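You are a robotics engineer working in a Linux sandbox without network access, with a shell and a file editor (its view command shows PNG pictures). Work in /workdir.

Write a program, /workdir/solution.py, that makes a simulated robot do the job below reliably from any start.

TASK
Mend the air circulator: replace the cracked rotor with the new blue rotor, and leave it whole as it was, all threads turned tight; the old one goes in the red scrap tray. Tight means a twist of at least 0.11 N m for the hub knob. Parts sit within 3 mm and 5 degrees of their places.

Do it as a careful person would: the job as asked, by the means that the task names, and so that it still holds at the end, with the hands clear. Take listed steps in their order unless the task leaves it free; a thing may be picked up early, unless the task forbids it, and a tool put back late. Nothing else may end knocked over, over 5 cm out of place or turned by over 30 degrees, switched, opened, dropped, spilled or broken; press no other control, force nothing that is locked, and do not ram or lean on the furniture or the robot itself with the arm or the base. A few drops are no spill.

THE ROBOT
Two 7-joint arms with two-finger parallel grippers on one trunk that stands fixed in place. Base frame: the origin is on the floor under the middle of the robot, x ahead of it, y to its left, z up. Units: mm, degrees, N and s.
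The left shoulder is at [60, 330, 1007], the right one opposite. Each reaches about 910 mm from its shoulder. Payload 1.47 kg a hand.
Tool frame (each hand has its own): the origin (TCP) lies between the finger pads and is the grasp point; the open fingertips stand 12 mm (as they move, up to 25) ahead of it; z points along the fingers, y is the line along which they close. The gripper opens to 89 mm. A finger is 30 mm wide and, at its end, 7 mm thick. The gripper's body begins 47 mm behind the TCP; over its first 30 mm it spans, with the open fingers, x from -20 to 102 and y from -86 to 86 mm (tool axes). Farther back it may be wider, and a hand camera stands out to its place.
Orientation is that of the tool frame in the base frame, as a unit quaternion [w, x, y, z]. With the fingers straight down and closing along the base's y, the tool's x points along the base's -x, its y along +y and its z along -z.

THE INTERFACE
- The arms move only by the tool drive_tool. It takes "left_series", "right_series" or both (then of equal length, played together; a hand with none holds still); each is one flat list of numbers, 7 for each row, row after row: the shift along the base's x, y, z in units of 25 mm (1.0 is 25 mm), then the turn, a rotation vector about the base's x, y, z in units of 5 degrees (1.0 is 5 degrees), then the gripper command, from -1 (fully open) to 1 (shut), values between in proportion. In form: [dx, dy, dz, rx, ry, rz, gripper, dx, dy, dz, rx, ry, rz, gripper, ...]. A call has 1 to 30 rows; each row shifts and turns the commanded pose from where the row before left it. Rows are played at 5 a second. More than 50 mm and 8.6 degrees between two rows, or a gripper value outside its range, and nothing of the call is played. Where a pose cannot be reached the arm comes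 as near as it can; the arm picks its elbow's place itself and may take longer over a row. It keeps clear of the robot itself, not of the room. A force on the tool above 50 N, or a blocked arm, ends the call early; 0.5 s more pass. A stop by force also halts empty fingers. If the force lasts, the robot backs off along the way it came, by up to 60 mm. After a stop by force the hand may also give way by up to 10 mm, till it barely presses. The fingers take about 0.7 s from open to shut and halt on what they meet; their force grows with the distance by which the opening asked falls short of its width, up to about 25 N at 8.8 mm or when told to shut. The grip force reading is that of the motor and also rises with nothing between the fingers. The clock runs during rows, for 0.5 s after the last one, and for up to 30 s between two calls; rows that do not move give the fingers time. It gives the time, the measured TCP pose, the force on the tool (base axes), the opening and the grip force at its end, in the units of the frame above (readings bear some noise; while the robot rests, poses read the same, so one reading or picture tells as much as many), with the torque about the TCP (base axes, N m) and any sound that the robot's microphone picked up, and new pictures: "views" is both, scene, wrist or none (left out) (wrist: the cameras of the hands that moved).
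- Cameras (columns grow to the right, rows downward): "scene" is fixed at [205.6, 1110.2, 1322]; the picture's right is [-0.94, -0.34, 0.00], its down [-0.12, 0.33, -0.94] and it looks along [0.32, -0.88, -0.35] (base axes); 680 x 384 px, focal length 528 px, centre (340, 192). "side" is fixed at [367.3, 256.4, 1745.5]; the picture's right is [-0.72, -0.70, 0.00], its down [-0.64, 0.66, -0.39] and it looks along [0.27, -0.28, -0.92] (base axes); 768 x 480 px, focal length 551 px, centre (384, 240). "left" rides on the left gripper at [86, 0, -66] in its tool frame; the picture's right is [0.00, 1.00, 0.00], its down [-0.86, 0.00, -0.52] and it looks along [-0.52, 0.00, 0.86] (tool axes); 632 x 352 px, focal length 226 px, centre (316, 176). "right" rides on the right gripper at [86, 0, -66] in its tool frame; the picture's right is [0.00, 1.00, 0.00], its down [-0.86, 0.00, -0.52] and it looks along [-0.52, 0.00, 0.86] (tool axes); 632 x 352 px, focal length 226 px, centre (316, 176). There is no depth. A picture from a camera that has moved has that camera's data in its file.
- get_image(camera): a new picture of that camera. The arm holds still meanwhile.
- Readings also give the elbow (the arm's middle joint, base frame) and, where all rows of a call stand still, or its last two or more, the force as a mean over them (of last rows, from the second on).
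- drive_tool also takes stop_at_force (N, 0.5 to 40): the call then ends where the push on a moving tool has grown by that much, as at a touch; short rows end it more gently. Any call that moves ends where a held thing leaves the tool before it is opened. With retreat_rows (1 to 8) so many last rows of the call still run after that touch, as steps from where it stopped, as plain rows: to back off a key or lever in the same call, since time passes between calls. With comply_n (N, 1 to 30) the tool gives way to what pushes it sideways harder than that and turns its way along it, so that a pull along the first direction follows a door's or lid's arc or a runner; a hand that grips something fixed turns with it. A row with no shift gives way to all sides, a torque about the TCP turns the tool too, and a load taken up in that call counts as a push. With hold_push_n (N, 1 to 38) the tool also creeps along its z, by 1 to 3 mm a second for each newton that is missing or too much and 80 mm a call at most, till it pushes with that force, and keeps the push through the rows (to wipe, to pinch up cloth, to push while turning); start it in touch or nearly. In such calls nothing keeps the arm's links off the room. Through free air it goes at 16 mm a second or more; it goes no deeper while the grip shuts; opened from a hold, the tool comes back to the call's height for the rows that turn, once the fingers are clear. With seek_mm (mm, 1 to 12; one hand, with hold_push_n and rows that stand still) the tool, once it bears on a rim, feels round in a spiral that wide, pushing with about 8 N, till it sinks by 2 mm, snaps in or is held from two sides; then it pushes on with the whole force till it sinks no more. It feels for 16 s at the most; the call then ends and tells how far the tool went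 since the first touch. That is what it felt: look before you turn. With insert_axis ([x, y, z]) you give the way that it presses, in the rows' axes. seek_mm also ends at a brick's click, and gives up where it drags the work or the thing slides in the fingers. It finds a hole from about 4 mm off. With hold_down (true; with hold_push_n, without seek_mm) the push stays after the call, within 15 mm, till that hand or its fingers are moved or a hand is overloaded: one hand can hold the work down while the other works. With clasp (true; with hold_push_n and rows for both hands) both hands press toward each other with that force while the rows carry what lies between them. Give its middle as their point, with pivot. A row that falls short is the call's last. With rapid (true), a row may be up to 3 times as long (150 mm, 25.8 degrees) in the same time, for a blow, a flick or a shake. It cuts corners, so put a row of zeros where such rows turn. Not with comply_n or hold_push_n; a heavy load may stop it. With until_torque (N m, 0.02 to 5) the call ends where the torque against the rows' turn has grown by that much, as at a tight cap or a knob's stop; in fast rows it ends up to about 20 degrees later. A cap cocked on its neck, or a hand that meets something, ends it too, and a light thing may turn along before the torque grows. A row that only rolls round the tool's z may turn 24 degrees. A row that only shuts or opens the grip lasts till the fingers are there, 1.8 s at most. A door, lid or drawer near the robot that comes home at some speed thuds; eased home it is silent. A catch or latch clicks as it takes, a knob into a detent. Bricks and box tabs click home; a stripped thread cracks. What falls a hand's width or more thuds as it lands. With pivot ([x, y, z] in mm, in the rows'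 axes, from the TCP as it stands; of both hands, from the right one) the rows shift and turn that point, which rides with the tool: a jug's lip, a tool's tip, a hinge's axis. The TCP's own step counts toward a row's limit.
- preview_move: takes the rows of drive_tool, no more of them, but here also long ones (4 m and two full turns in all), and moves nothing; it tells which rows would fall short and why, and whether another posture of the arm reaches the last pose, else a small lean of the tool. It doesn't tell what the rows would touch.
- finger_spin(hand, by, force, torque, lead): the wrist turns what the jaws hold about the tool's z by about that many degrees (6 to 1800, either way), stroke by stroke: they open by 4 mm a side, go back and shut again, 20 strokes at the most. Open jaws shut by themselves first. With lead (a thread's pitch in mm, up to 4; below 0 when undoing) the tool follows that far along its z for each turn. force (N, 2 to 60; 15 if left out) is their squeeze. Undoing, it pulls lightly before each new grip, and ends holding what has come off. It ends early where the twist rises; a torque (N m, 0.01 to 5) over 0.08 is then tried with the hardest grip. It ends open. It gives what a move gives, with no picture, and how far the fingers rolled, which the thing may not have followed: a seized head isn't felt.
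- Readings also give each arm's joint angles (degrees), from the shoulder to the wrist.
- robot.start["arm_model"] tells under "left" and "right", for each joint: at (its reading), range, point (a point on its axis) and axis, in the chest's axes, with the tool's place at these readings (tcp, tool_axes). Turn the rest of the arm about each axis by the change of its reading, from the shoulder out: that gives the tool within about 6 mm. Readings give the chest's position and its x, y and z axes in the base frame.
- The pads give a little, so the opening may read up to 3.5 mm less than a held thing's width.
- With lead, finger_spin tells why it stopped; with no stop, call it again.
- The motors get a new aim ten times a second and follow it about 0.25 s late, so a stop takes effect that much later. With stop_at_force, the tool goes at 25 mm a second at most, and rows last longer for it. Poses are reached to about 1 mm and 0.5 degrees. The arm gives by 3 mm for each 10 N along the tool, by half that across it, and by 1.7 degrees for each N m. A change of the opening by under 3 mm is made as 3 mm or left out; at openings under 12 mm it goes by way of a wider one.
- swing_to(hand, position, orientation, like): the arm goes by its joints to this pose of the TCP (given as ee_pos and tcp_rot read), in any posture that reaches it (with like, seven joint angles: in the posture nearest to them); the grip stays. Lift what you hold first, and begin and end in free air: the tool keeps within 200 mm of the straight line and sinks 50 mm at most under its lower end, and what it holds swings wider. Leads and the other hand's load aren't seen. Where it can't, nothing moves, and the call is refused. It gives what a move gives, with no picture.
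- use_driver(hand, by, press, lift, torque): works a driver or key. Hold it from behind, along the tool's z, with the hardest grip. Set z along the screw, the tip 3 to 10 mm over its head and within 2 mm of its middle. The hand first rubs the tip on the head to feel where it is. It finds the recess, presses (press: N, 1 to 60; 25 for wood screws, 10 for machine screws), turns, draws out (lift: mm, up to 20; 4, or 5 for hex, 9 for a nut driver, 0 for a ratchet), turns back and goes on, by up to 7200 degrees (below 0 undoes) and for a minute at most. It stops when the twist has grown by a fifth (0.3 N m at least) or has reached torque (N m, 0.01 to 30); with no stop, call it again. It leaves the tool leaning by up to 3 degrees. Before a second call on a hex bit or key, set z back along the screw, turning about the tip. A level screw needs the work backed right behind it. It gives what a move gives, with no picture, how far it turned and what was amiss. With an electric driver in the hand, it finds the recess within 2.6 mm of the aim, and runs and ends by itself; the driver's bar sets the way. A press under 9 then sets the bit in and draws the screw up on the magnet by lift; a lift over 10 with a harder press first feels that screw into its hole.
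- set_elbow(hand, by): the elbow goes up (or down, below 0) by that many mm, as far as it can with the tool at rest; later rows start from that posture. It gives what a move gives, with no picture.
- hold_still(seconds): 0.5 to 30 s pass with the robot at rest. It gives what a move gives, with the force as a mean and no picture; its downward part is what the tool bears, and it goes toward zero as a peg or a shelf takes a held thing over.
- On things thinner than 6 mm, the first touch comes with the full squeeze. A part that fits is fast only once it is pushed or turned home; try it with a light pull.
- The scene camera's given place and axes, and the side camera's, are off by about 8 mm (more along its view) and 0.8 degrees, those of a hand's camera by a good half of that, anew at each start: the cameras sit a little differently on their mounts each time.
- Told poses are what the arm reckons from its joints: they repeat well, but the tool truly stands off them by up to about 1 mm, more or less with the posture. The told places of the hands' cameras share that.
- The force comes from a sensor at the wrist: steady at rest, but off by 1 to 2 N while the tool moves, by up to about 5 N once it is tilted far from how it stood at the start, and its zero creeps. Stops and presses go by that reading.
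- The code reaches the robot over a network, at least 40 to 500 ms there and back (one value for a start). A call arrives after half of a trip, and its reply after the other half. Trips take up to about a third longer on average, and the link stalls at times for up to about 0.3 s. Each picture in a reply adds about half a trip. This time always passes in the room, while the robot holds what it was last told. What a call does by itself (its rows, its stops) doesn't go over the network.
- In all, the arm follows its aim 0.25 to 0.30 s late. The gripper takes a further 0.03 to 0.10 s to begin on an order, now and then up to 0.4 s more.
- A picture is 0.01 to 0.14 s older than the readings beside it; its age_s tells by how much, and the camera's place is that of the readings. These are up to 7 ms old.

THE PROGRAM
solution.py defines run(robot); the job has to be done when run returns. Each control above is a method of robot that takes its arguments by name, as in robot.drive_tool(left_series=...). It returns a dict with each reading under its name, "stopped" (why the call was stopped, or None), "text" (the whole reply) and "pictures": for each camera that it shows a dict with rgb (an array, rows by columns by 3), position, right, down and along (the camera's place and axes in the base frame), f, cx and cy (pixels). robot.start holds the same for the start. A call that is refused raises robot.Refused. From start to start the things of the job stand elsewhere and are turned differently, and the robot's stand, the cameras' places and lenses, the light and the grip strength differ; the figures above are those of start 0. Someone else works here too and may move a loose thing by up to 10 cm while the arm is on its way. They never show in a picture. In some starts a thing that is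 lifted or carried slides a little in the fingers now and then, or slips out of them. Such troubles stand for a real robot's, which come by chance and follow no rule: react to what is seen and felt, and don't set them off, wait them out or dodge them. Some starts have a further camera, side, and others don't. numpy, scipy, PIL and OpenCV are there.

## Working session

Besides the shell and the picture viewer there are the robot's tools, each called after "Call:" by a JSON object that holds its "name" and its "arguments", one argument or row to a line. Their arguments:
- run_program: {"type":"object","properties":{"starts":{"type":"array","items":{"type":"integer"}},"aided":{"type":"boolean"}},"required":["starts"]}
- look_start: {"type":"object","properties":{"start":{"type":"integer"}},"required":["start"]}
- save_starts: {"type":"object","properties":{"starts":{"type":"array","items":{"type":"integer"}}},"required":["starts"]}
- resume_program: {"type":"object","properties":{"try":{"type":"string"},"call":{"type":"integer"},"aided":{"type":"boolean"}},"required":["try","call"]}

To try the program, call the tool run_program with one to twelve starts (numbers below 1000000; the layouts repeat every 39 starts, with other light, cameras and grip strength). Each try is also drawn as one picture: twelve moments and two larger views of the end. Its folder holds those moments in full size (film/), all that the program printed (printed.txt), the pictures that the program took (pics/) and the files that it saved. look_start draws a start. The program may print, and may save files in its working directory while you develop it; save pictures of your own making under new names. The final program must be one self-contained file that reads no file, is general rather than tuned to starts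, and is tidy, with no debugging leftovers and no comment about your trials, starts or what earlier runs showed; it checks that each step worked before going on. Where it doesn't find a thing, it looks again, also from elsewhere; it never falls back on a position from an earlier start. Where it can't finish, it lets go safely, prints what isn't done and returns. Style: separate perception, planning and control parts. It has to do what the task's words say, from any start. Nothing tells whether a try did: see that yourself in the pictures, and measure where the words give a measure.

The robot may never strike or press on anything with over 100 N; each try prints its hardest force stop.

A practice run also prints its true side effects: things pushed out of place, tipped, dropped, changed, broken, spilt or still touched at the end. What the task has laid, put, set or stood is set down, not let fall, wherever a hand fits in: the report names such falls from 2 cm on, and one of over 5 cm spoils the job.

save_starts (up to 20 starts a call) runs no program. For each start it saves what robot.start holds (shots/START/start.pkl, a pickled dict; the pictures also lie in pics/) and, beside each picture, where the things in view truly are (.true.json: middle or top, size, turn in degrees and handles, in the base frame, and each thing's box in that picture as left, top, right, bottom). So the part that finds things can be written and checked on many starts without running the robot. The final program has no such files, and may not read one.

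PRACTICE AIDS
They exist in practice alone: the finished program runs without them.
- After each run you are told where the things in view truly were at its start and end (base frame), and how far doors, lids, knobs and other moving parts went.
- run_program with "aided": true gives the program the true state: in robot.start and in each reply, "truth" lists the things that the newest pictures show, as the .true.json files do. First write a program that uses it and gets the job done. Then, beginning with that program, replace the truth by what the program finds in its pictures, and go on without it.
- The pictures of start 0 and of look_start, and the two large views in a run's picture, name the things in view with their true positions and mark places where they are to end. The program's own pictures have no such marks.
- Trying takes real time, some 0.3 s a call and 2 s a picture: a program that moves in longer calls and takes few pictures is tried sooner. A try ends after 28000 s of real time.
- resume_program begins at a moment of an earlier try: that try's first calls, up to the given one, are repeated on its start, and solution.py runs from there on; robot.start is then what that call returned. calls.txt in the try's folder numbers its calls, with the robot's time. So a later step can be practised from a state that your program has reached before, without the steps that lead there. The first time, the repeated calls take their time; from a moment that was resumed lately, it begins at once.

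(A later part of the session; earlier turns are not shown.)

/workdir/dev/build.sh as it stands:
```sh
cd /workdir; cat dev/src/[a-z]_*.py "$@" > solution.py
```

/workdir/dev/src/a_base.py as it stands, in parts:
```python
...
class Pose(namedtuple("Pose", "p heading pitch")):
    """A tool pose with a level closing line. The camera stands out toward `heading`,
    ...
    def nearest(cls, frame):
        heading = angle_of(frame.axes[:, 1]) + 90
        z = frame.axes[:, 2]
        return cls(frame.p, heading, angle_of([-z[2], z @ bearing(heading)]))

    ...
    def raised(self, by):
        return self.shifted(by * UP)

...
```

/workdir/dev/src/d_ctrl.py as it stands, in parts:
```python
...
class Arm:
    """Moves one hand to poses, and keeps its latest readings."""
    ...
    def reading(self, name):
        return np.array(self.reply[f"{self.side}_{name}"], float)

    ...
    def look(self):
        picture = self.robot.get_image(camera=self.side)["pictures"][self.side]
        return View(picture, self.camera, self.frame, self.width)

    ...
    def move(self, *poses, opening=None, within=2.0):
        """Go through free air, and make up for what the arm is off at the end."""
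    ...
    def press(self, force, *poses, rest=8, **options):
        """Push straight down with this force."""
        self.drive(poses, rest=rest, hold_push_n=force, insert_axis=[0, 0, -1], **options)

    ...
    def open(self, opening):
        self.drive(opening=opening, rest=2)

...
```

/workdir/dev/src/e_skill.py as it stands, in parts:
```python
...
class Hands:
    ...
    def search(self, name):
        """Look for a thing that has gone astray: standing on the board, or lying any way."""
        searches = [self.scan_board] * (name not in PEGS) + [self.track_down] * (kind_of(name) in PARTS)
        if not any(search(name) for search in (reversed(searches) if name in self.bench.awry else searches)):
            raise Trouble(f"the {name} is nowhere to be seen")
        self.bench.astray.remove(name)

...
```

```bash
cd /workdir/runs; sed -n '/===== press the pegs/,/===== put the old/p' 033_start211/log.txt | cut -c1-260
```

```text
 839.7 ===== press the pegs home
 843.5 r drive<back_out<travel<grasp  [578.3, -56.9, 991.2] [-30.0, -0.0] F [0.0, 0.0, 1.0] w 61.9 
 847.0 r drive<move<travel<grasp  [450.3, -226.4, 839.6] [0.0, -10.0] F [0.0, 0.0, 0.0] w 31.0 
 849.2 r drive<grasp<pick_up<take {'stop_at_force': 8} [450.4, -226.3, 808.4] [-0.0, -10.0] F [0.0, 0.0, 0.0] w 31.0 
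 849.2 LOOK 52 grasp<pick_up<take
 849.2    fit peg see<grasp 0.47/25 moved [0.6, 0.6, 1.0] 0.0 err [-0.5, 0.8, 1.4] tilt 0.0/0
 850.6 r drive<move<grasp<pick_up  [451.0, -225.6, 808.2] [-0.0, -10.0] F [0.0, 0.0, 0.0] w 31.0 
 852.5 r drive<grasp<pick_up<take {'stop_at_force': 5} [450.9, -225.5, 787.8] [-0.0, -10.0] F [0.0, 0.0, 0.0] w 31.0 
 854.0 r drive<shut<grasp<pick_up  [451.3, -225.9, 788.1] [-0.0, -10.0] F [1.0, -2.0, 0.0] w 18.7 
 855.6 r drive<lift<pick_up<take {'stop_at_force': 16} [450.7, -226.1, 809.3] [-0.0, -10.0] F [0.0, 1.0, 0.0] w 18.7 
 858.1 r drive<back_out<travel<arrive  [451.3, -226.6, 969.2] [-0.0, -10.0] F [1.0, 0.0, 0.0] w 18.7 
 861.0 r drive<move<travel<arrive  [491.1, -5.7, 937.4] [-24.0, -10.0] F [0.0, 0.0, 0.0] w 18.7 
 861.0 LOOK 53 see_held<line_up<fit_peg
 861.0    fit peg fit_held<see_held 0.10/5 moved [2.7, -1.2, -0.9] 0.0 err [2.6, -1.8, -0.9] tilt 0.5/0
 861.0    fit fan see<line_up 0.62/87 moved [-0.4, -0.2, 0.4] 0.2 err [-1.2, 0.4, 1.3] yaw -0.1 tilt 0.0/0
 862.5 r drive<move<hover<line_up  [490.8, -5.9, 907.9] [-24.0, -10.0] F [0.0, 0.0, 0.0] w 18.7 
 863.8 r drive<move<insert<fit_peg  [491.0, -5.7, 905.1] [-24.0, -10.0] F [0.0, 0.0, 0.0] w 18.7 
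 866.0 r drive<insert<fit_peg<fit_pegs {'stop_at_force': 4} [491.2, -6.1, 895.5] [-24.0, -10.0] F [0.0, 0.0, 1.0] w 18.7 ['stopped in row 8 (right hand): TOUCH']
 883.2 r drive<press<insert<fit_peg {'hold_push_n': 8.0, 'seek_mm': 4} [489.2, -4.7, 889.0] [-25.0, -9.0] F [0.0, -4.0, 12.0] w 18.7 ['the right tool went since the first touch: [-2.1, 0.9, -4.3]']
 885.4 r drive<press<press_home<insert {'hold_push_n': 20.0, 'comply_n': 2} [490.3, -5.9, 885.0] [-25.0, -10.0] F [-1.0, -2.0, 20.0] w 18.7 ['heard: snap']
 886.9 r drive<press<press_home<insert {'hold_push_n': 2, 'comply_n': 2} [490.1, -5.9, 885.1] [-25.0, -10.0] F [3.0, 1.0, 4.0] w 18.7 
 888.5 r drive<open<let_go<fit_peg  [490.1, -6.0, 885.0] [-25.0, -10.0] F [0.0, 0.0, 1.0] w 30.2 
 889.8 r drive<move<let_go<fit_peg  [488.3, -6.4, 908.0] [-25.0, -10.0] F [0.0, 1.0, 0.0] w 31.0 
 891.0 r drive<move<let_go<fit_peg  [490.5, -5.9, 910.9] [-25.0, -10.0] F [0.0, 0.0, 0.0] w 30.2 
 894.4 r drive<back_out<travel<grasp  [491.1, -5.5, 968.8] [-25.0, -10.0] F [0.0, 1.0, -0.0] w 30.2 
 897.6 r drive<move<travel<grasp  [451.9, -177.2, 839.6] [-15.0, -10.0] F [-0.0, 0.0, 0.0] w 30.2 
 899.8 r drive<grasp<pick_up<take {'stop_at_force': 8} [451.9, -177.7, 808.2] [-15.0, -10.0] F [0.0, 1.0, 0.0] w 30.2 
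 899.8 LOOK 54 grasp<pick_up<take
 899.8    fit peg see<grasp 0.58/30 moved [0.1, 0.3, 1.0] 0.0 err [-0.1, 0.6, 1.3] tilt 0.0/0
 901.3 r drive<move<grasp<pick_up  [452.0, -177.7, 808.4] [-15.0, -10.0] F [0.0, 1.0, 0.0] w 30.2 
 903.1 r drive<grasp<pick_up<take {'stop_at_force': 5} [451.7, -177.5, 787.7] [-15.0, -10.0] F [0.0, 0.0, 0.0] w 30.2 
 904.3 r drive<shut<grasp<pick_up  [451.8, -177.5, 787.6] [-15.0, -10.0] F [0.0, 0.0, 0.0] w 19.1 
 906.0 r drive<lift<pick_up<take {'stop_at_force': 16} [451.9, -177.2, 809.9] [-15.0, -10.0] F [0.0, 1.0, 0.0] w 19.1 
 908.5 r drive<back_out<travel<arrive  [452.1, -177.6, 969.3] [-15.0, -10.0] F [0.0, 1.0, 0.0] w 19.1 
 912.6 r drive<move<travel<arrive  [578.6, -157.5, 938.0] [90.0, -10.0] F [0.0, -0.0, 0.0] w 18.7 
 912.6 LOOK 55 see_held<line_up<fit_peg
 912.6    fit peg fit_held<see_held 0.48/23 moved [0.1, -1.5, 0.8] 0.1 err [-0.2, -0.9, 0.4] tilt 0.2/2
 912.6    fit fan see<line_up 0.68/94 moved [-1.0, 1.0, 0.4] 0.7 err [-0.1, 1.2, 1.3] yaw -0.7 tilt 0.0/0
 914.1 r drive<move<hover<line_up  [576.3, -157.0, 908.3] [89.0, -10.0] F [0.0, 0.0, 0.0] w 18.7 
 915.4 r drive<move<insert<fit_peg  [576.0, -157.0, 905.0] [89.0, -10.0] F [0.0, 0.0, 0.0] w 18.7 
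 917.5 r drive<insert<fit_peg<fit_pegs {'stop_at_force': 4} [576.2, -157.0, 895.3] [89.0, -10.0] F [1.0, -0.0, 1.0] w 18.7 ['stopped in row 8 (right hand): TOUCH']
 934.8 r drive<press<insert<fit_peg {'hold_push_n': 8.0, 'seek_mm': 4} [574.4, -160.0, 888.7] [88.0, -11.0] F [-1.0, -4.0, 7.0] w 18.7 ['the right tool went since the first touch: [-1.9, -2.9, -5.4]']
 937.0 r drive<press<press_home<insert {'hold_push_n': 20.0, 'comply_n': 2} [574.5, -159.0, 884.5] [88.0, -11.0] F [-2.0, -2.0, 20.0] w 18.7 ['heard: snap']
 938.5 r drive<press<press_home<insert {'hold_push_n': 2, 'comply_n': 2} [574.3, -159.2, 884.5] [89.0, -10.0] F [4.0, 1.0, 2.0] w 18.7 
 940.1 r drive<open<let_go<fit_peg  [574.3, -159.2, 884.5] [89.0, -10.0] F [0.0, 0.0, 0.0] w 30.2 
 941.4 r drive<move<let_go<fit_peg  [572.3, -159.2, 908.7] [89.0, -10.0] F [0.0, -0.0, 0.0] w 30.2 
 942.7 r drive<move<let_go<fit_peg  [574.4, -160.3, 909.5] [89.0, -10.0] F [0.0, 0.0, -0.0] w 30.2 
 945.2 r drive<back_out<travel<grasp  [576.1, -156.4, 968.6] [89.0, -10.0] F [0.0, -0.0, -1.0] w 30.2 
 948.0 r drive<move<travel<grasp  [449.9, -133.2, 838.8] [90.0, 20.0] F [-0.0, 1.0, 1.0] w 30.2 
 950.0 r drive<grasp<pick_up<take {'stop_at_force': 8} [450.0, -133.0, 807.6] [90.0, 20.0] F [-0.0, 1.0, 1.0] w 30.2 
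 950.0 LOOK 56 grasp<pick_up<take
 950.0    fit peg see<grasp 0.74/35 moved [-0.3, 1.6, 1.7] 0.0 err [-0.6, 1.9, 2.0] tilt 0.0/0
 951.5 r drive<move<grasp<pick_up  [449.5, -131.1, 807.9] [90.0, 20.0] F [-0.0, 1.0, 0.0] w 30.2 
 953.3 r drive<grasp<pick_up<take {'stop_at_force': 5} [449.6, -131.2, 788.0] [90.0, 20.0] F [-0.0, 1.0, 1.0] w 30.2 
 954.5 r drive<shut<grasp<pick_up  [449.6, -131.2, 788.2] [90.0, 20.0] F [-0.0, 1.0, 1.0] w 18.7 
 956.2 r drive<lift<pick_up<take {'stop_at_force': 16} [449.3, -131.2, 809.8] [90.0, 20.0] F [-1.0, 1.0, 0.0] w 18.7 
 958.6 r drive<back_out<travel<arrive  [449.4, -131.5, 968.7] [90.0, 20.0] F [-0.0, 1.0, 0.0] w 18.7 
 961.7 r drive<move<travel<arrive  [663.4, -8.3, 937.5] [29.0, 20.0] F [-0.0, 1.0, 0.0] w 18.7 
 961.7 LOOK 57 see_held<line_up<fit_peg
 961.7    fit peg fit_held<see_held 0.48/20 moved [-1.7, -0.8, -0.3] 0.0 err [-0.9, -0.2, 0.6] tilt 0.2/0
 961.7    fit fan see<line_up 0.80/69 moved [2.0, -2.3, 0.5] 2.9 err [-0.8, 1.3, 1.3] yaw -0.6 tilt 0.0/0
 963.2 r drive<move<hover<line_up  [667.4, -14.9, 907.9] [26.0, 20.0] F [-0.0, 1.0, 0.0] w 18.7 
 964.5 r drive<move<insert<fit_peg  [667.6, -14.7, 904.7] [26.0, 20.0] F [-0.0, 0.0, 0.0] w 18.7 
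 966.8 r drive<insert<fit_peg<fit_pegs {'stop_at_force': 4} [668.0, -13.9, 895.6] [26.0, 20.0] F [0.0, 1.0, 1.0] w 18.7 ['stopped in row 8 (right hand): TOUCH']
 976.2 r drive<press<insert<fit_peg {'hold_push_n': 8.0, 'seek_mm': 4} [670.3, -12.0, 890.8] [26.0, 19.0] F [-0.0, 0.0, 2.0] w 18.7 ['the right tool went since the first touch: [2.3, 2.1, -4.6]', 'stopped in row 8 (right hand): it sank and bears again, or is h
 978.4 r drive<press<press_home<insert {'hold_push_n': 20.0, 'comply_n': 2} [670.5, -12.1, 889.9] [26.0, 20.0] F [-2.0, -1.0, 19.0] w 18.7 
 979.9 r drive<press<press_home<insert {'hold_push_n': 2, 'comply_n': 2} [669.9, -12.4, 890.2] [26.0, 20.0] F [2.0, 2.0, 5.0] w 18.7 
 982.0 r drive<open<let_go<fit_peg  [669.9, -12.4, 890.2] [26.0, 20.0] F [0.0, 0.0, 1.0] w 30.2 
 983.2 r drive<move<let_go<fit_peg  [668.6, -13.6, 912.5] [26.0, 19.0] F [-0.0, 1.0, 0.0] w 30.2 
 984.4 r drive<move<let_go<fit_peg  [669.7, -12.8, 916.1] [26.0, 20.0] F [-0.0, 0.0, 0.0] w 30.2 
 986.2 r drive<back_out<travel<grasp  [667.6, -14.6, 968.6] [26.0, 20.0] F [-0.0, 1.0, 0.0] w 30.2 
 987.9 r drive<move<travel<grasp  [668.5, -14.2, 940.7] [26.0, 15.0] F [-0.0, 1.0, 0.0] w 30.2 
 989.8 r drive<grasp<press_peg_again<fit_pegs {'stop_at_force': 8} [669.0, -14.1, 910.7] [26.0, 15.0] F [0.0, 0.0, 1.0] w 30.2 
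 989.8 LOOK 58 grasp<press_peg_again<fit_pegs
 989.8    fit fan see<grasp 0.64/93 moved [-0.1, 0.5, 0.3] 0.0 err [-0.9, 1.7, 1.1] yaw -0.6 tilt 0.0/0
 991.3 r drive<move<grasp<press_peg_again  [668.3, -13.3, 911.2] [26.0, 15.0] F [0.0, 0.0, 0.0] w 30.2 
 993.1 r drive<grasp<press_peg_again<fit_pegs {'stop_at_force': 5} [668.5, -13.3, 889.8] [26.0, 15.0] F [-0.0, 1.0, 0.0] w 30.2 
 994.4 r drive<shut<grasp<press_peg_again  [668.7, -13.3, 890.3] [26.0, 15.0] F [-0.0, 0.0, 1.0] w 19.1 
 996.6 r drive<press<press_home<press_peg_again {'hold_push_n': 20.0, 'comply_n': 2} [669.7, -13.2, 888.7] [26.0, 16.0] F [-3.0, -2.0, 20.0] w 18.7 
 998.0 r drive<press<press_home<press_peg_again {'hold_push_n': 2, 'comply_n': 2} [669.3, -13.5, 888.9] [26.0, 16.0] F [4.0, 3.0, 4.0] w 18.7 
 999.2 r drive<tug<press_peg_again<fit_pegs {'stop_at_force': 3} [669.0, -13.5, 889.3] [26.0, 16.0] F [2.0, 2.0, 1.0] w 18.7 ['stopped in row 3 (right hand): TOUCH']
1000.5 r drive<open<let_go<press_peg_again  [667.0, -14.0, 889.1] [26.0, 15.0] F [-0.0, 0.0, 0.0] w 31.0 
1001.7 r drive<move<let_go<press_peg_again  [667.0, -14.8, 915.1] [26.0, 16.0] F [0.0, 1.0, 0.0] w 31.0 
1003.0 r drive<move<let_go<press_peg_again  [668.4, -13.4, 914.6] [26.0, 15.0] F [-0.0, 1.0, 0.0] w 31.0 
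1003.0 ===== put the old rotor in the scrap tray
```

```bash
cd /workdir/runs; for s in 203 204 206 210; do echo == $s; grep -A400 INJECT 033_start$s/log.txt | grep -E "INJECT|fallen|truth|!!!!!" | cut -c1-200 | head -14; grep -B2 -A4 INJECT 033_start$s/log.txt | cut -c1-200; done
```

```text
== 203
 462.3 INJECT old rotor 4
 468.0 !!!!! the left hand lost what it held
 490.3    fallen old rotor 0.11/63 at [868.9, 224.4, 762.9] tilt 111
 490.3    fallen old rotor 0.09/67 at [857.6, 225.0, 803.7] tilt 63
 490.3    truth [([747.0, 63.0, 801.0], 55)]
 529.6    fallen old rotor 0.25/45 at [873.3, 88.2, 752.2] tilt 121
 529.6    fallen old rotor 0.13/81 at [874.6, 97.7, 750.8] tilt 55
 529.6    truth [([747.0, 63.0, 801.0], 55)]
 562.1    fallen old rotor 0.03/20 at [630.7, -546.0, 729.8] tilt 87
 562.1    fallen old rotor 0.03/17 at [637.8, -530.4, 748.7] tilt 86
 562.1    truth [([747.0, 63.0, 801.0], 55)]
 596.9    fallen old rotor 0.19/71 at [852.3, 98.0, 779.1] tilt 58
 596.9    fallen old rotor 0.12/79 at [886.0, 124.7, 738.4] tilt 48
 596.9    truth [([747.0, 63.0, 801.0], 55)]
 461.1 l drive<lift<pick_up<take {'stop_at_force': 16} [691.6, -44.3, 926.7] [-30.0, 20.0] F [0.0, -0.0, -1.0] w 41.3 
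 462.3 l drive<back_out<travel<arrive  [690.7, -45.5, 956.9] [-30.0, 20.0] F [-0.0, -0.0, -1.0] w 41.3 
 462.3 INJECT old rotor 4
 464.6 l drive<move<travel<arrive  [753.1, 202.3, 943.1] [10.0, 20.0] F [-0.0, -0.0, 0.0] w 50.4 
 466.1 l drive<move<travel<arrive  [753.2, 202.7, 943.1] [10.0, 21.0] F [-0.0, -0.0, 0.0] w 50.4 
 468.0 l drive<move<travel<arrive  [753.2, 202.7, 943.2] [10.0, 21.0] F [-0.0, -0.0, 0.0] w 0.0 
 468.0 !!!!! the left hand lost what it held
== 204
 451.6 INJECT old rotor 3
 456.6 !!!!! the left hand lost what it held
 477.8    fallen old rotor 0.73/653 at [643.2, 24.6, 762.3] tilt 168
 477.8    fallen old rotor 0.43/387 at [643.5, 26.0, 769.2] tilt 12
 477.8    truth [([644.0, 24.0, 761.0], 168)]
 506.7    fallen old rotor 0.72/645 at [643.2, 24.6, 762.1] tilt 168
 506.7    fallen old rotor 0.42/378 at [643.5, 25.9, 769.1] tilt 12
 506.7    truth [([644.0, 24.0, 761.0], 168)]
 540.8    fallen old rotor 0.73/649 at [643.3, 24.6, 762.2] tilt 168
 540.8    fallen old rotor 0.43/384 at [643.6, 25.9, 769.2] tilt 12
 540.8    truth [([644.0, 24.0, 761.0], 168)]
 573.1    fallen old rotor 0.73/654 at [643.3, 24.6, 762.1] tilt 168
 573.1    fallen old rotor 0.43/384 at [643.5, 26.0, 769.2] tilt 12
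 573.1    truth [([644.0, 24.0, 761.0], 168)]
 450.5 l drive<lift<pick_up<take {'stop_at_force': 16} [565.7, -171.3, 927.7] [-46.0, 14.0] F [0.0, -0.0, -1.0] w 42.2 
 451.6 l drive<back_out<travel<arrive  [565.0, -172.4, 957.2] [-46.0, 14.0] F [0.0, -0.0, -1.0] w 42.2 
 451.6 INJECT old rotor 3
 453.6 l drive<move<travel<arrive  [634.5, 35.3, 947.6] [-0.0, 14.0] F [0.0, -1.0, -0.0] w 51.1 
 454.9 l drive<move<travel<arrive  [634.8, 35.4, 947.4] [-0.0, 14.0] F [0.0, -0.0, -0.0] w 51.1 
 456.6 l drive<move<travel<arrive  [635.2, 35.4, 947.6] [-0.0, 14.0] F [0.0, -0.0, -0.0] w 0.0 
 456.6 !!!!! the left hand lost what it held
== 206
 173.0 INJECT guard 0
 177.8 !!!!! the right hand lost what it held
 201.9    fallen guard 0.63/592 at [609.8, -112.9, 882.2] tilt 2
 201.9    fallen guard 0.24/222 at [587.6, -120.9, 861.5] tilt 18
 201.9    truth [([609.0, -113.0, 882.0], 2)]
 547.1 INJECT new rotor 6
 553.1 !!!!! the right hand lost what it held
 574.6    fallen new rotor 0.64/537 at [624.6, 78.1, 759.4] tilt 179
 574.6    fallen new rotor 0.44/256 at [624.6, 78.2, 766.5] tilt 1
 574.6    truth [([623.0, 78.0, 757.0], 179)]
 613.6    fallen new rotor 0.81/745 at [623.3, 76.7, 759.4] tilt 179
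 613.6    fallen new rotor 0.47/437 at [623.2, 76.9, 766.5] tilt 1
 613.6    truth [([623.0, 78.0, 757.0], 179)]
 648.8    fallen new rotor 0.81/743 at [623.4, 76.7, 759.5] tilt 179
 171.9 r drive<lift<pick_up<take {'stop_at_force': 16} [574.2, -114.9, 960.1] [50.0, -0.0] F [0.0, 0.0, -2.0] w 45.6 
 173.0 r drive<back_out<travel<arrive  [575.0, -114.7, 990.5] [50.0, -0.0] F [0.0, 0.0, -1.0] w 45.6 
 173.0 INJECT guard 0
 174.5 r drive<move<travel<arrive  [632.6, -221.8, 980.1] [51.0, -0.0] F [0.0, 0.0, 0.0] w 54.9 
 175.8 r drive<move<travel<arrive  [632.6, -222.5, 979.5] [50.0, -0.0] F [-0.0, 0.0, 0.0] w 54.9 
 177.8 r drive<move<travel<arrive  [632.6, -222.5, 979.5] [50.0, -0.0] F [0.0, 0.0, 0.0] w 0.0 
 177.8 !!!!! the right hand lost what it held
--
 544.8 r drive<lift<pick_up<take {'stop_at_force': 16} [512.7, 175.9, 805.2] [45.0, 8.0] F [-0.0, 0.0, -0.0] w 40.8 
 547.1 r drive<back_out<travel<arrive  [512.3, 176.0, 937.6] [45.0, 8.0] F [0.0, 0.0, -1.0] w 40.8 
 547.1 INJECT new rotor 6
 549.8 r drive<move<travel<arrive  [571.8, -115.7, 957.0] [39.0, 8.0] F [0.0, 0.0, 0.0] w 50.1 
 551.1 r drive<move<travel<arrive  [572.4, -116.1, 956.9] [39.0, 8.0] F [-0.0, 0.0, 0.0] w 50.1 
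 553.1 r drive<move<travel<arrive  [572.4, -116.1, 956.9] [39.0, 8.0] F [-0.0, 0.0, 0.0] w 0.0 
 553.1 !!!!! the right hand lost what it held
== 210
 238.1 INJECT guard 4
 243.3 !!!!! the right hand lost what it held
 265.7    fallen guard 0.70/518 at [599.7, -586.8, 810.0] tilt 0
 265.7    fallen guard 0.70/517 at [599.8, -586.8, 810.0] tilt 0
 265.7    truth [([600.0, -586.0, 758.0], 180)]
 312.1    fallen guard 0.73/725 at [578.5, -597.8, 809.5] tilt 0
 312.1    fallen guard 0.11/73 at [562.2, -492.3, 733.4] tilt 37
 312.1    truth [([600.0, -586.0, 758.0], 180)]
 355.4    fallen guard 0.73/731 at [578.3, -597.7, 809.7] tilt 0
 355.4    fallen guard 0.09/95 at [578.4, -599.7, 799.8] tilt 178
 355.4    truth [([600.0, -586.0, 758.0], 180)]
 397.8    fallen guard 0.73/731 at [579.9, -573.5, 809.6] tilt 0
 397.8    fallen guard 0.12/78 at [561.5, -491.9, 729.6] tilt 36
 397.8    truth [([600.0, -586.0, 758.0], 180)]
 237.1 r drive<lift<pick_up<take {'stop_at_force': 16} [641.3, -254.9, 963.0] [57.0, 14.0] F [0.0, -0.0, -2.0] w 45.5 
 238.1 r drive<back_out<travel<arrive  [641.3, -255.5, 992.3] [57.0, 14.0] F [-0.0, -0.0, -2.0] w 45.5 
 238.1 INJECT guard 4
 240.3 r drive<move<travel<arrive  [741.7, -458.0, 972.7] [28.0, 14.0] F [0.0, 0.0, -0.0] w 54.8 
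 241.5 r drive<move<travel<arrive  [741.3, -457.6, 972.6] [28.0, 14.0] F [-0.0, 0.0, -1.0] w 54.8 
 243.3 r drive<move<travel<arrive  [741.3, -457.6, 972.6] [28.0, 14.0] F [0.0, -0.0, -1.0] w 0.0 
 243.3 !!!!! the right hand lost what it held
```

```bash
cd /workdir/runs; ls -d 0[23]*_start* | cut -c1-3 | uniq -c | tail -12; cat > /workdir/dev/pegstat.py <<'EOF'
import glob,re,sys
for f in sorted(sum([glob.glob(f'/workdir/runs/{r}_*/log.txt') for r in sys.argv[1].split(',')],[])):
    L=open(f).read().split('\n'); out=[]; cur=None
    z=lambda l: float(re.search(r'\[[-\d.]+, [-\d.]+, ([-\d.]+)\]',l).group(1))
    for l in L:
        if 'drive<insert<fit_peg' in l: cur=dict(t=z(l),seek='',snap=False,p=re.search(r'\] \[[-\d.]+, ([-\d.]+)\]',l).group(1))
        elif cur and 'seek_mm' in l: cur['seek']='S'+re.search(r'first touch: \[([^\]]*)\]',l).group(1).replace(' ','') if 'first touch' in l else 'S?'
        elif cur and 'let_go' in l: out.append(f"p{float(cur['p']):.0f}:{cur['t']-z(l):.1f}{cur['seek']}{'' if cur['snap'] else ' NOSNAP'}"); cur=None
        if cur and 'snap' in l: cur['snap']=True
        if 'drive<tug<press_peg_again' in l: out.append('AGAIN-tug')
    if out: print(f[14:26],' | '.join(out))
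EOF
python /workdir/dev/pegstat.py 028,029,030,031,033; sed -n '/===== fit the guard/,/===== press the pegs/p' 033_start211/log.txt | cut -c1-220 | tail -18
```

```text
     12 022
      1 023
      3 024
      4 025
      3 026
      4 027
     12 028
      1 029
     12 030
     12 031
     12 032
     12 033
028_start41/ p-0:12.3 | p20:11.5 | p-36:10.4
028_start42/ p15:11.3 | p-10:9.8 | p-42:9.1 NOSNAP
028_start43/ p-0:11.6 | p-10:7.8 NOSNAP | p-36:10.5S-0.9,-0.2,-6.4
028_start44/ p-0:10.2 | p15:10.7 | p-30:13.4S-1.7,-2.1,-8.2
028_start46/ p-30:128.1 NOSNAP | p-30:130.5S-0.2,2.1,-5.9 NOSNAP | p-30:127.4 NOSNAP | p-30:126.8 NOSNAP
028_start50/ p-10:10.5 | p-0:10.1 | p-24:11.9
028_start51/ p-10:14.2S-2.2,2.9,-8.3 | p-10:9.9 | p-30:11.2S0.6,0.5,-5.2
028_start52/ p-42:10.4S0.2,-0.3,-4.5 NOSNAP | p-42:9.7 NOSNAP
028_start63/ p-0:9.8 | p0:9.9 | p-17:10.1
030_start40/ p-10:12.1S0.4,0.8,-5.7 | p-42:8.1S-0.1,-0.7,-4.7 NOSNAP | p-42:9.0S-0.1,0.6,-5.2 NOSNAP
030_start46/ p-30:5.7S-1.6,2.0,-3.4 NOSNAP | p-10:11.8S-0.1,0.1,-5.1 | p-42:8.4S0.5,5.3,-2.3 NOSNAP | p-42:8.6S0.2,-0.5,-4.7 NOSNAP
030_start48/ p-0:11.5S0.7,0.7,-5.5 | p-10:13.0S-1.2,-0.1,-7.9
030_start49/ p15:12.4S-1.1,0.5,-7.8 | p-17:12.0S-3.2,0.2,-6.0 | p-42:8.7S-2.0,-1.2,-5.4
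030_start52/ p-30:8.8S0.7,1.7,-7.2 NOSNAP | p0:11.8S-0.3,0.2,-5.3 | p-42:10.8S-0.6,-3.4,-5.2 NOSNAP | p-42:16.2S-2.3,3.6,-8.3
030_start53/ p-10:12.3S1.0,1.0,-5.1 | p10:11.5S0.4,-0.1,-6.1 | p-42:9.3S1.2,3.7,-5.4
030_start56/ p0:12.4S0.7,-0.4,-6.1 | p-10:11.6S-1.8,-1.2,-5.0 | p-17:10.6S1.6,0.8,-5.7
030_start58/ p-10:12.5S-2.2,-0.5,-5.9 | p10:13.0S-0.4,-1.9,-7.8 | p-24:15.2S-1.0,-1.1,-7.7
031_start48/ p0:13.4S-2.1,-1.5,-4.9 | p-10:10.9S-0.2,-2.6,-6.5 | p-42:13.2S0.5,1.1,-5.3
031_start55/ p-10:12.8S0.1,0.3,-5.8 | p-10:12.0S-0.4,2.1,-5.2 | p20:10.0S2.3,1.9,-5.1
031_start59/ p-30:9.2S-2.1,1.7,-2.9 NOSNAP | p-0:11.4S0.6,0.8,-5.3 | p-36:15.7S1.7,-2.5,-8.4
031_start60/ p-0:13.3S1.0,0.7,-5.5 | p0:10.6S-2.2,2.2,-5.5 | p20:11.8S-0.8,0.1,-5.6
031_start62/ p-10:14.3S-0.8,-0.9,-5.1 | p-24:12.4S-0.3,-0.4,-5.4 | p-42:11.0S-1.9,-1.7,-4.7 NOSNAP
031_start64/ p0:13.0S-1.1,-1.3,-7.3 | p-17:10.2S1.0,1.2,-5.3 | p-42:13.8S-3.0,-2.2,-8.4
031_start65/ p0:11.0S0.4,-1.8,-5.6 | p-17:12.7S-0.8,-0.8,-5.8 | p-42:11.0S0.5,0.7,-4.8
031_start66/ p-0:12.5S1.3,0.1,-5.9 | p-10:13.4S-0.9,-1.4,-8.2 | p-42:8.8S1.3,0.8,-5.1 NOSNAP
031_start68/ p-0:10.2S0.2,1.3,-4.9 | p15:12.6S-0.4,-0.5,-6.3 | p-30:12.1S1.3,0.7,-5.3
031_start69/ p0:12.0S-0.3,-1.5,-5.4 | p20:14.6S-1.4,-2.2,-8.4 | p-17:10.4S-0.7,2.0,-5.5
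031_start70/ p-0:9.8S1.3,0.4,-5.0 | p20:10.6S1.4,1.5,-5.1 | p-17:10.6S1.0,0.7,-3.8
033_start200 p-0:12.0S1.4,-2.5,-6.2 | p10:11.2S0.4,-0.1,-6.1 | p-30:10.2S1.0,1.4,-4.1
033_start201 p-10:13.7S-2.1,-0.8,-5.7 | p-16:13.0S4.0,0.6,-5.9 | p-42:9.4S-0.2,-0.3,-5.2 NOSNAP
033_start202 p-30:10.0S1.6,4.8,-7.0 NOSNAP | p-10:12.5S-1.7,1.1,-5.9 | p-42:13.0S-1.2,-0.7,-5.4 | p-42:7.6S-0.3,2.9,-5.7 NOSNAP
033_start205 p15:13.9S-1.9,2.8,-8.3 | p-17:10.7S-2.7,2.3,-5.0 | p-36:12.1S0.7,-0.4,-5.1
033_start207 p-10:13.4S-0.2,-1.4,-7.8 | p-10:10.8S-0.9,0.0,-4.8 | p-29:11.7S-0.9,-0.5,-5.4
033_start208 p-30:7.4S-3.0,2.4,-5.5 NOSNAP | p-0:13.5S-1.5,0.4,-8.0 | p-36:13.8S-2.6,-1.8,-5.3 | p-42:12.5S-3.5,-0.6,-5.6
033_start209 p-10:13.7S-0.4,-1.8,-5.9 | p10:9.9S1.2,-1.6,-8.3 NOSNAP | p-36:13.5S-2.7,-0.7,-5.6
033_start211 p-10:10.5S-2.1,0.9,-4.3 | p-10:10.8S-1.9,-2.9,-5.4 | p20:5.4S2.3,2.1,-4.6 NOSNAP | AGAIN-tug
 821.3    fit guard fit_near<see 0.62/251 moved [0.1, -0.1, -0.1] 0.2 err [-1.0, 0.7, 0.8] yaw -0.1 tilt 0.0/0
 822.8 r drive<move<grasp<pick_up  [639.3, -285.2, 828.6] [-39.0, -0.0] F [1.0, 0.0, 0.0] w 61.9 
 824.4 r drive<grasp<pick_up<take {'stop_at_force': 5} [639.3, -285.5, 810.8] [-39.0, -0.0] F [0.0, 1.0, 1.0] w 61.9 
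 825.9 r drive<shut<grasp<pick_up  [639.7, -285.7, 811.6] [-39.0, -0.0] F [0.0, 1.0, 0.0] w 45.7 
 827.3 r drive<lift<pick_up<take {'stop_at_force': 16} [639.5, -285.5, 828.6] [-39.0, -0.0] F [0.0, 0.0, -1.0] w 45.7 
 829.6 r drive<back_out<travel<arrive  [638.5, -285.4, 970.5] [-39.0, -0.0] F [1.0, 0.0, -1.0] w 45.7 
 832.2 r drive<move<travel<arrive  [578.8, -56.0, 989.5] [-31.0, -0.0] F [1.0, -0.0, -1.0] w 45.7 
 832.2 LOOK 50 see_held<line_up<fit_guard
 832.2    fit guard fit_held<see_held 0.61/239 moved [0.3, 0.1, -1.3] 0.3 err [-0.3, 1.2, 0.2] yaw 0.1 tilt 0.4/0
 832.2    fit guard fit_held<see_held 0.60/237 moved [0.0, 0.0, -0.1] 0.1 err [-0.3, 1.2, 0.1] yaw 0.1 tilt 0.5/0
 833.8 r drive<move<hover<line_up  [578.4, -56.8, 959.9] [-30.0, -0.0] F [1.0, 0.0, -1.0] w 45.7 
 835.0 r drive<move<insert<fit_guard  [578.8, -56.6, 929.4] [-30.0, -0.0] F [1.0, 1.0, -1.0] w 45.7 
 837.1 r drive<insert<fit_guard<st {'stop_at_force': 4} [579.5, -56.7, 919.9] [-30.0, -0.0] F [1.0, 1.0, -1.0] w 45.7 ['stopped in row 7 (right hand): TOUCH']
 838.4 r drive<open<let_go<fit_guard  [579.5, -56.7, 919.9] [-30.0, -0.0] F [1.0, 0.0, 0.0] w 61.9 
 839.7 r drive<move<let_go<fit_guard  [578.4, -56.7, 945.9] [-30.0, -0.0] F [1.0, -0.0, 0.0] w 61.9 
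 839.7 LOOK 51 fit_guard<st<attempt
 839.7    fit fan see<fit_guard 0.58/234 moved [0.3, 0.1, -0.4] 0.1 err [-0.8, 0.5, 0.5] yaw -0.3 tilt 0.0/0
 839.7 ===== press the pegs home
```

```bash
cd /workdir/runs; awk 'NR>=305 && NR<=332' 033_start211/calls.txt | cut -c1-170; for s in 031_start62 031_start66 033_start201 033_start202 033_start209; do echo == $s; grep -E "press_peg_again|drive<press<press_home<insert|seek_mm" $s/log.txt | grep -E "press<|shut|tug" | tail -6| cut -c1-220; done
```

```text
305 961.8 s get_image
306 963.2 s drive_tool
307 964.5 s drive_tool
308 966.8 s drive_tool
309 976.2 s drive_tool
310 978.4 s drive_tool
311 979.9 s drive_tool
312 982.0 s drive_tool
313 983.2 s drive_tool
314 984.4 s drive_tool
315 986.2 s drive_tool
316 987.9 s drive_tool
317 989.8 s drive_tool
318 989.9 s get_image
319 991.3 s drive_tool
320 993.1 s drive_tool
321 994.4 s drive_tool
322 996.6 s drive_tool
323 998.0 s drive_tool
324 999.2 s drive_tool
325 1000.5 s drive_tool
326 1001.7 s drive_tool
327 1003.0 s drive_tool
328 1004.6 s drive_tool
329 1008.9 s drive_tool
== 031_start62
 883.9 r drive<press<insert<fit_peg {'hold_push_n': 8.0, 'seek_mm': 4} [551.6, -230.9, 886.6] [-40.0, -42.0] F [-2.0, -3.0, 2.0] w 18.8 ['the right tool went since the first touch: [-1.9, -1.7, -4.7]', 'stopped in row 8 
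 886.2 r drive<press<press_home<insert {'hold_push_n': 20.0, 'comply_n': 2} [551.8, -230.6, 883.9] [-40.0, -42.0] F [1.0, -1.0, 19.0] w 18.8 
 887.8 r drive<press<press_home<insert {'hold_push_n': 2, 'comply_n': 2} [551.5, -230.6, 884.0] [-40.0, -42.0] F [5.0, 0.0, 1.0] w 18.8 
 903.7 r drive<shut<grasp<press_peg_again  [543.6, -222.6, 888.9] [-35.0, 0.0] F [1.0, -1.0, 0.0] w 18.8 
 906.0 r drive<press<press_home<press_peg_again {'hold_push_n': 20.0, 'comply_n': 2} [544.0, -222.8, 886.6] [-35.0, 0.0] F [-2.0, -2.0, 19.0] w 18.8 ['heard: snap']
 907.6 r drive<press<press_home<press_peg_again {'hold_push_n': 2, 'comply_n': 2} [544.0, -222.8, 886.6] [-35.0, 0.0] F [3.0, -0.0, 3.0] w 18.8 
== 031_start66
 929.5 r drive<press<insert<fit_peg {'hold_push_n': 8.0, 'seek_mm': 4} [503.9, -272.4, 886.1] [237.0, -42.0] F [3.0, 1.0, -0.0] w 18.8 ['the right tool went since the first touch: [1.3, 0.8, -5.1]', 'stopped in row 8 (ri
 931.8 r drive<press<press_home<insert {'hold_push_n': 20.0, 'comply_n': 2} [503.7, -272.6, 883.6] [237.0, -42.0] F [-1.0, 0.0, 19.0] w 18.8 
 933.3 r drive<press<press_home<insert {'hold_push_n': 2, 'comply_n': 2} [503.8, -272.4, 883.9] [236.0, -42.0] F [4.0, -0.0, 2.0] w 18.8 
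 952.4 r drive<shut<grasp<press_peg_again  [508.5, -264.7, 889.4] [45.0, 0.0] F [0.0, -0.0, -0.0] w 18.8 
 954.7 r drive<press<press_home<press_peg_again {'hold_push_n': 20.0, 'comply_n': 2} [508.5, -264.7, 887.3] [45.0, 0.0] F [-2.0, -1.0, 20.0] w 18.8 ['heard: snap']
 956.2 r drive<press<press_home<press_peg_again {'hold_push_n': 2, 'comply_n': 2} [508.2, -264.9, 887.2] [45.0, 0.0] F [3.0, 0.0, 3.0] w 18.8 
== 033_start201
1131.3 r drive<press<insert<fit_peg {'hold_push_n': 8.0, 'seek_mm': 4} [521.2, -265.6, 884.8] [-67.0, -43.0] F [3.0, 2.0, 1.0] w 18.7 ['the right tool went since the first touch: [-0.2, -0.3, -5.2]', 'stopped in row 8 (r
1133.6 r drive<press<press_home<insert {'hold_push_n': 20.0, 'comply_n': 2} [522.1, -265.9, 882.8] [-67.0, -44.0] F [2.0, 1.0, 20.0] w 18.7 
1135.3 r drive<press<press_home<insert {'hold_push_n': 2, 'comply_n': 2} [521.9, -265.8, 883.0] [-67.0, -43.0] F [5.0, 1.0, 2.0] w 18.7 
1150.9 r drive<shut<grasp<press_peg_again  [515.6, -254.8, 888.8] [-66.0, -0.0] F [-0.0, -1.0, 1.0] w 19.2 
1153.2 r drive<press<press_home<press_peg_again {'hold_push_n': 20.0, 'comply_n': 2} [516.1, -254.7, 885.7] [-66.0, 0.0] F [-2.0, -1.0, 18.0] w 18.7 ['heard: snap']
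1154.8 r drive<press<press_home<press_peg_again {'hold_push_n': 2, 'comply_n': 2} [516.1, -254.7, 885.8] [-66.0, 0.0] F [2.0, 1.0, 4.0] w 18.7 
== 033_start202
1054.9 r drive<press<insert<fit_peg {'hold_push_n': 8.0, 'seek_mm': 4} [390.6, -74.1, 884.9] [71.0, -43.0] F [-3.0, -4.0, 10.0] w 18.7 ['the right tool went since the first touch: [-0.3, 2.9, -5.7]']
1057.1 r drive<press<press_home<insert {'hold_push_n': 20.0, 'comply_n': 2} [390.3, -74.1, 884.7] [71.0, -43.0] F [0.0, -1.0, 19.0] w 18.7 
1058.5 r drive<press<press_home<insert {'hold_push_n': 2, 'comply_n': 2} [390.1, -74.3, 885.0] [71.0, -43.0] F [4.0, -1.0, 3.0] w 18.7 
1071.7 r drive<shut<grasp<press_peg_again  [385.4, -88.1, 889.1] [70.0, -0.0] F [1.0, -1.0, 1.0] w 18.7 
1073.9 r drive<press<press_home<press_peg_again {'hold_push_n': 20.0, 'comply_n': 2} [385.5, -88.2, 884.9] [70.0, 0.0] F [-1.0, -2.0, 19.0] w 18.7 ['heard: snap']
1075.3 r drive<press<press_home<press_peg_again {'hold_push_n': 2, 'comply_n': 2} [385.5, -88.2, 884.9] [70.0, 0.0] F [2.0, 0.0, 4.0] w 18.7 
== 033_start209
1016.2 r drive<shut<grasp<press_peg_again  [678.3, -123.8, 891.3] [-0.0, 10.0] F [1.0, -1.0, 1.0] w 19.2 
1018.8 r drive<press<press_home<press_peg_again {'hold_push_n': 20.0, 'comply_n': 2} [678.7, -124.9, 886.4] [-0.0, 11.0] F [-3.0, -1.0, 19.0] w 18.9 ['heard: snap']
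1020.5 r drive<press<press_home<press_peg_again {'hold_push_n': 2, 'comply_n': 2} [678.2, -124.8, 886.3] [-0.0, 11.0] F [4.0, 1.0, 3.0] w 18.9 
1064.3 r drive<press<insert<fit_peg {'hold_push_n': 8.0, 'seek_mm': 4} [528.4, -8.0, 887.9] [107.0, -37.0] F [-1.0, -0.0, 1.0] w 18.9 ['the right tool went since the first touch: [-2.7, -0.7, -5.6]', 'stopped in row 8 (r
1066.8 r drive<press<press_home<insert {'hold_push_n': 20.0, 'comply_n': 2} [529.0, -7.5, 882.8] [107.0, -38.0] F [-2.0, -1.0, 19.0] w 19.2 ['heard: snap']
1068.5 r drive<press<press_home<insert {'hold_push_n': 2, 'comply_n': 2} [529.0, -7.7, 882.9] [107.0, -38.0] F [3.0, 1.0, 3.0] w 19.2 
```

```bash
cd /workdir; cat > dev/x1.py <<'EOF'


def run(robot):
    arm=Arm(robot,'right'); arm.opening=0.0
    def show(t):
        po=Pose.nearest(arm.frame); print(t,po.p.round(1),round(po.heading,1),round(po.pitch,1),arm.reading('contact_force'),arm.reading('moment'),arm.width,arm.heard); arm.heard=''
    show('start')
    arm.look()
    for f in (20,24,28,32,36):
        arm.press(f,comply_n=2); show(f'press {f}')
    arm.press(2,rest=4,comply_n=2); show('eased')
    arm.look()
    arm.open(31); arm.move(arm.pose.raised(26)); arm.look()
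EOF
sh dev/build.sh dev/x1.py
```

```text
(no output)
```

Call:
{"name": "resume_program", "arguments": {
  "try": "033_start211",
  "call": 321,
  "aided": true
}}

```text
start 211: the program crashed; ended at 1006 s after 6 calls; force stops 0; side effects: wf guard is still touched; wf peg is still touched; picture: runs/034_start211/film.png
truly, at the start (base frame, mm): circulator motor middle [593.0, -49.0, 807.0], turned -60.0 degrees; new blue rotor middle [507.0, 194.0, 757.0], turned -91.0 degrees; wire guard middle [593.0, -49.0, 878.0], turned -60.0 degrees; hub knob middle [581.0, -56.0, 873.0], turned -60.0 degrees; guard peg middle [671.0, -4.0, 858.0], turned -60.0 degrees; guard peg middle [491.0, -5.0, 858.0], turned -60.0 degrees; guard peg middle [581.0, -160.0, 858.0], turned -60.0 degrees; cracked rotor middle [581.0, -56.0, 847.0], turned -60.0 degrees; scrap top [661.0, 355.0, 746.0], turned -91.0 degrees
truly, at the end (base frame, mm): circulator motor middle [596.0, -51.0, 810.0], turned -63.0 degrees; new blue rotor middle [586.0, -56.0, 850.0], turned -152.0 degrees; wire guard middle [599.0, -50.0, 880.0], turned -63.0 degrees; hub knob middle [586.0, -56.0, 876.0], turned 118.0 degrees; guard peg middle [678.0, -10.0, 856.0], turned -57.0 degrees; guard peg middle [498.0, 0.0, 863.0], turned -60.0 degrees; guard peg middle [580.0, -160.0, 863.0], turned -57.0 degrees; cracked rotor middle [662.0, 354.0, 761.0], turned -30.0 degrees; scrap top [662.0, 355.0, 746.0], turned -91.0 degrees; blue job board middle [587.0, 21.0, 743.0], turned -91.0 degrees; circulator leaflet middle [898.0, -71.0, 863.0], turned -86.0 degrees; red scrap tray middle [662.0, 355.0, 758.0], turned -91.0 degrees
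start [668.7 -13.2 890.1] 26.0 15.0 [-0.1  0.4  0.6] [-0.08  0.04 -0.02] 19.1 
press 20 [669.6 -13.3 888.9] 26.0 16.5 [-2.4 -1.1 18.8] [-0.06  0.03 -0.01] 18.7 
press 24 [669.4 -13.5 883.8] 26.0 17.2 [-2.5 -0.9 24.5] [-0.04 -0.22 -0.06] 18.7 heard: snap
press 28 [670.4 -12.9 882.3] 26.2 17.9 [-0.8 -0.2 27.7] [ 0.   -0.02 -0.13] 18.7 
press 32 [673.  -11.5 880.8] 26.5 18.3 [ 1.   1.  31.4] [ 0.   -0.07 -0.04] 18.7 
Traceback (most recent call last):
  File "solution.py", line 2401, in run
    arm.press(f,comply_n=2); show(f'press {f}')
    ~~~~~~~~~^^^^^^^^^^^^^^
  File "solution.py", line 1496, in press
    self.drive(poses, rest=rest, hold_push_n=force, insert_axis=[0, 0, -1], **options)
    ~~~~~~~~~~^^^^^^^^^^^^^^^^^^^^^^^^^^^^^^^^^^^^^^^^^^^^^^^^^^^^^^^^^^^^^^^^^^^^^^^^
  File "solution.py", line 1471, in drive
    raise Trouble(stopped)
<run_path>.Trouble: stopped in row 8 (right hand): the arm was blocked (hand on something outside); the commanded pose is now the measured one
```

```bash
cd /workdir/dev; export OMP_NUM_THREADS=1 OPENBLAS_NUM_THREADS=1; cat t21.py; cat sh.py; grep -n "LOOK" ../runs/033_start203/log.txt | sed -n 22,50p | cut -c1-100
```

```text
# replay recorded searches for fallen parts
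from sh import *
from multiprocessing import Pool
TN={'guard':('wire guard',(14,0,28)),'old rotor':('cracked rotor',(0,0,15)),'knob':('hub knob',(0,0,11)),'peg':('guard peg',(0,0,2.5)),'new rotor':('new blue rotor',(0,0,15))}
def one(run):
    S,V=getviews(run); out=[]; cnt={}
    for i,d in enumerate(S):
        if 'fallen' not in d: continue
        r=d['fallen']; name=r['name']; key='peg' if name in PEGS else name
        cnt[name]=cnt.get(name,0)+1
        if cnt[name]>MAXN or KIND and key not in KIND: continue
        views=V[i:i+r['n']]; fr={k:Frame(*f) for k,f in r['frames'].items()}
        t=fr['tray']; board=upright(t.point((-70,-335,0)),t.yaw)
        B=Bench(board,fr.pop('motor')); B.fitted={}; B.loose=fr
        ts={tuple(x['centre']):x['tilt'] for s in S[i:i+r['n']] for x in s['truth'] if x['name']==TN[key][0]}
        ts={c:t for c,t in ts.items() if all(norm(f.p-c)>12 for k,f in fr.items() if k in PEGS and k!=name)}
        t0=time.time(); fs=sorted(find_fallen(views,name,r['near'],lambda p:B.vacant(name,p)),key=weight)[::-1]
        line=f"{run[-7:]} {i} {name} n{r['n']} {time.time()-t0:.0f}s true {[(round(norm(vec(*c[:2])-r['near'][:2])),c[2],t) for c,t in ts.items()]}: "
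        for f in fs[:3]:
            e=min([norm(f.frame.point(TN[key][1])-c) for c in ts]+[999]); line+=f" {'OK' if e<(30 if key=='guard' else 6) else 'x'} {f.share:.2f}/{f.count} t{f.frame.tilt:.0f};"
        out.append(line)
    return out
MAXN=int(sys.argv[2]); KIND=sys.argv[3].split(',') if len(sys.argv)>3 else None
runs=[p.split('/')[-1] for g in sys.argv[1].split(',') for p in sorted(glob.glob(f'/workdir/runs/{g}*'))]
for o in Pool(2).imap(one,runs):
    for l in o: print(l,flush=True)
# usage: sh.py run idx,idx.. [scale] [full] : draws logged views with their fits
from data import *
def getviews(run):
    S=pickle.load(open(f'/workdir/runs/{run}/snaps.pkl','rb')); V=[]
    for d in S:
        c=Camera(); c.mount=d['mount']; c.cast=d['cast']; V.append(View(d,c,Frame(*d['tool']),d['width']))
    return S,V
if __name__=='__main__':
    ims=[]
    for spec in sys.argv[1].split('+'):
        run,idx=spec.split(':'); S,V=getviews(run)
        for i in eval('['+idx+']'):
            d,v=S[i],V[i]
            items=[([Piece(*p) for p in f[1]],Frame(*f[2])) for f in d['fits'] if f[0]!='board' and not('find_' in f[6] and f[4]<.3)]
            if len(sys.argv)>2 and sys.argv[2]=='full': ims.append(draw(v,items,1,(316,176),c=(316,176),tag=f'{run[-4:]} {i}'))
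            else: ims.append(draw(v,items,int(sys.argv[2]) if len(sys.argv)>2 else 3,(80,60),c=(316,215),tag=f'{run[-4:]} {i}'))
    sheet(ims,int(sys.argv[3]) if len(sys.argv)>3 else 3)
146: 431.2 LOOK 21 views_round<calibrate_near<pick_up
148: 434.5 LOOK 22 views_round<calibrate_near<pick_up
150: 441.3 LOOK 23 views_round<calibrate_near<pick_up
152: 444.4 LOOK 24 views_round<calibrate_near<pick_up
156: 453.8 LOOK 25 grasp<pick_up<take
171: 471.5 LOOK 26 views_round<track_down<search
173: 475.1 LOOK 27 views_round<track_down<search
175: 478.6 LOOK 28 views_round<track_down<search
178: 486.7 LOOK 29 views_round<track_down<search
180: 490.3 LOOK 30 views_round<track_down<search
186: 511.0 LOOK 31 views_round<track_down<search
188: 514.5 LOOK 32 views_round<track_down<search
190: 518.1 LOOK 33 views_round<track_down<search
193: 525.9 LOOK 34 views_round<track_down<search
195: 529.6 LOOK 35 views_round<track_down<search
200: 543.5 LOOK 36 views_round<track_down<search
202: 547.1 LOOK 37 views_round<track_down<search
204: 550.6 LOOK 38 views_round<track_down<search
207: 558.5 LOOK 39 views_round<track_down<search
209: 562.1 LOOK 40 views_round<track_down<search
214: 578.0 LOOK 41 views_round<track_down<search
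216: 581.6 LOOK 42 views_round<track_down<search
218: 585.2 LOOK 43 views_round<track_down<search
221: 593.3 LOOK 44 views_round<track_down<search
223: 596.9 LOOK 45 views_round<track_down<search
229: 614.5 LOOK 46 views_round<track_down<search
231: 618.1 LOOK 47 views_round<track_down<search
233: 621.7 LOOK 48 views_round<track_down<search
236: 629.5 LOOK 49 views_round<track_down<search
```

```bash
cd /workdir/dev; export OMP_NUM_THREADS=1 OPENBLAS_NUM_THREADS=1; python sh.py 033_start203:26,27,28,29,30,31 full 2
```

```text
(no output)
```

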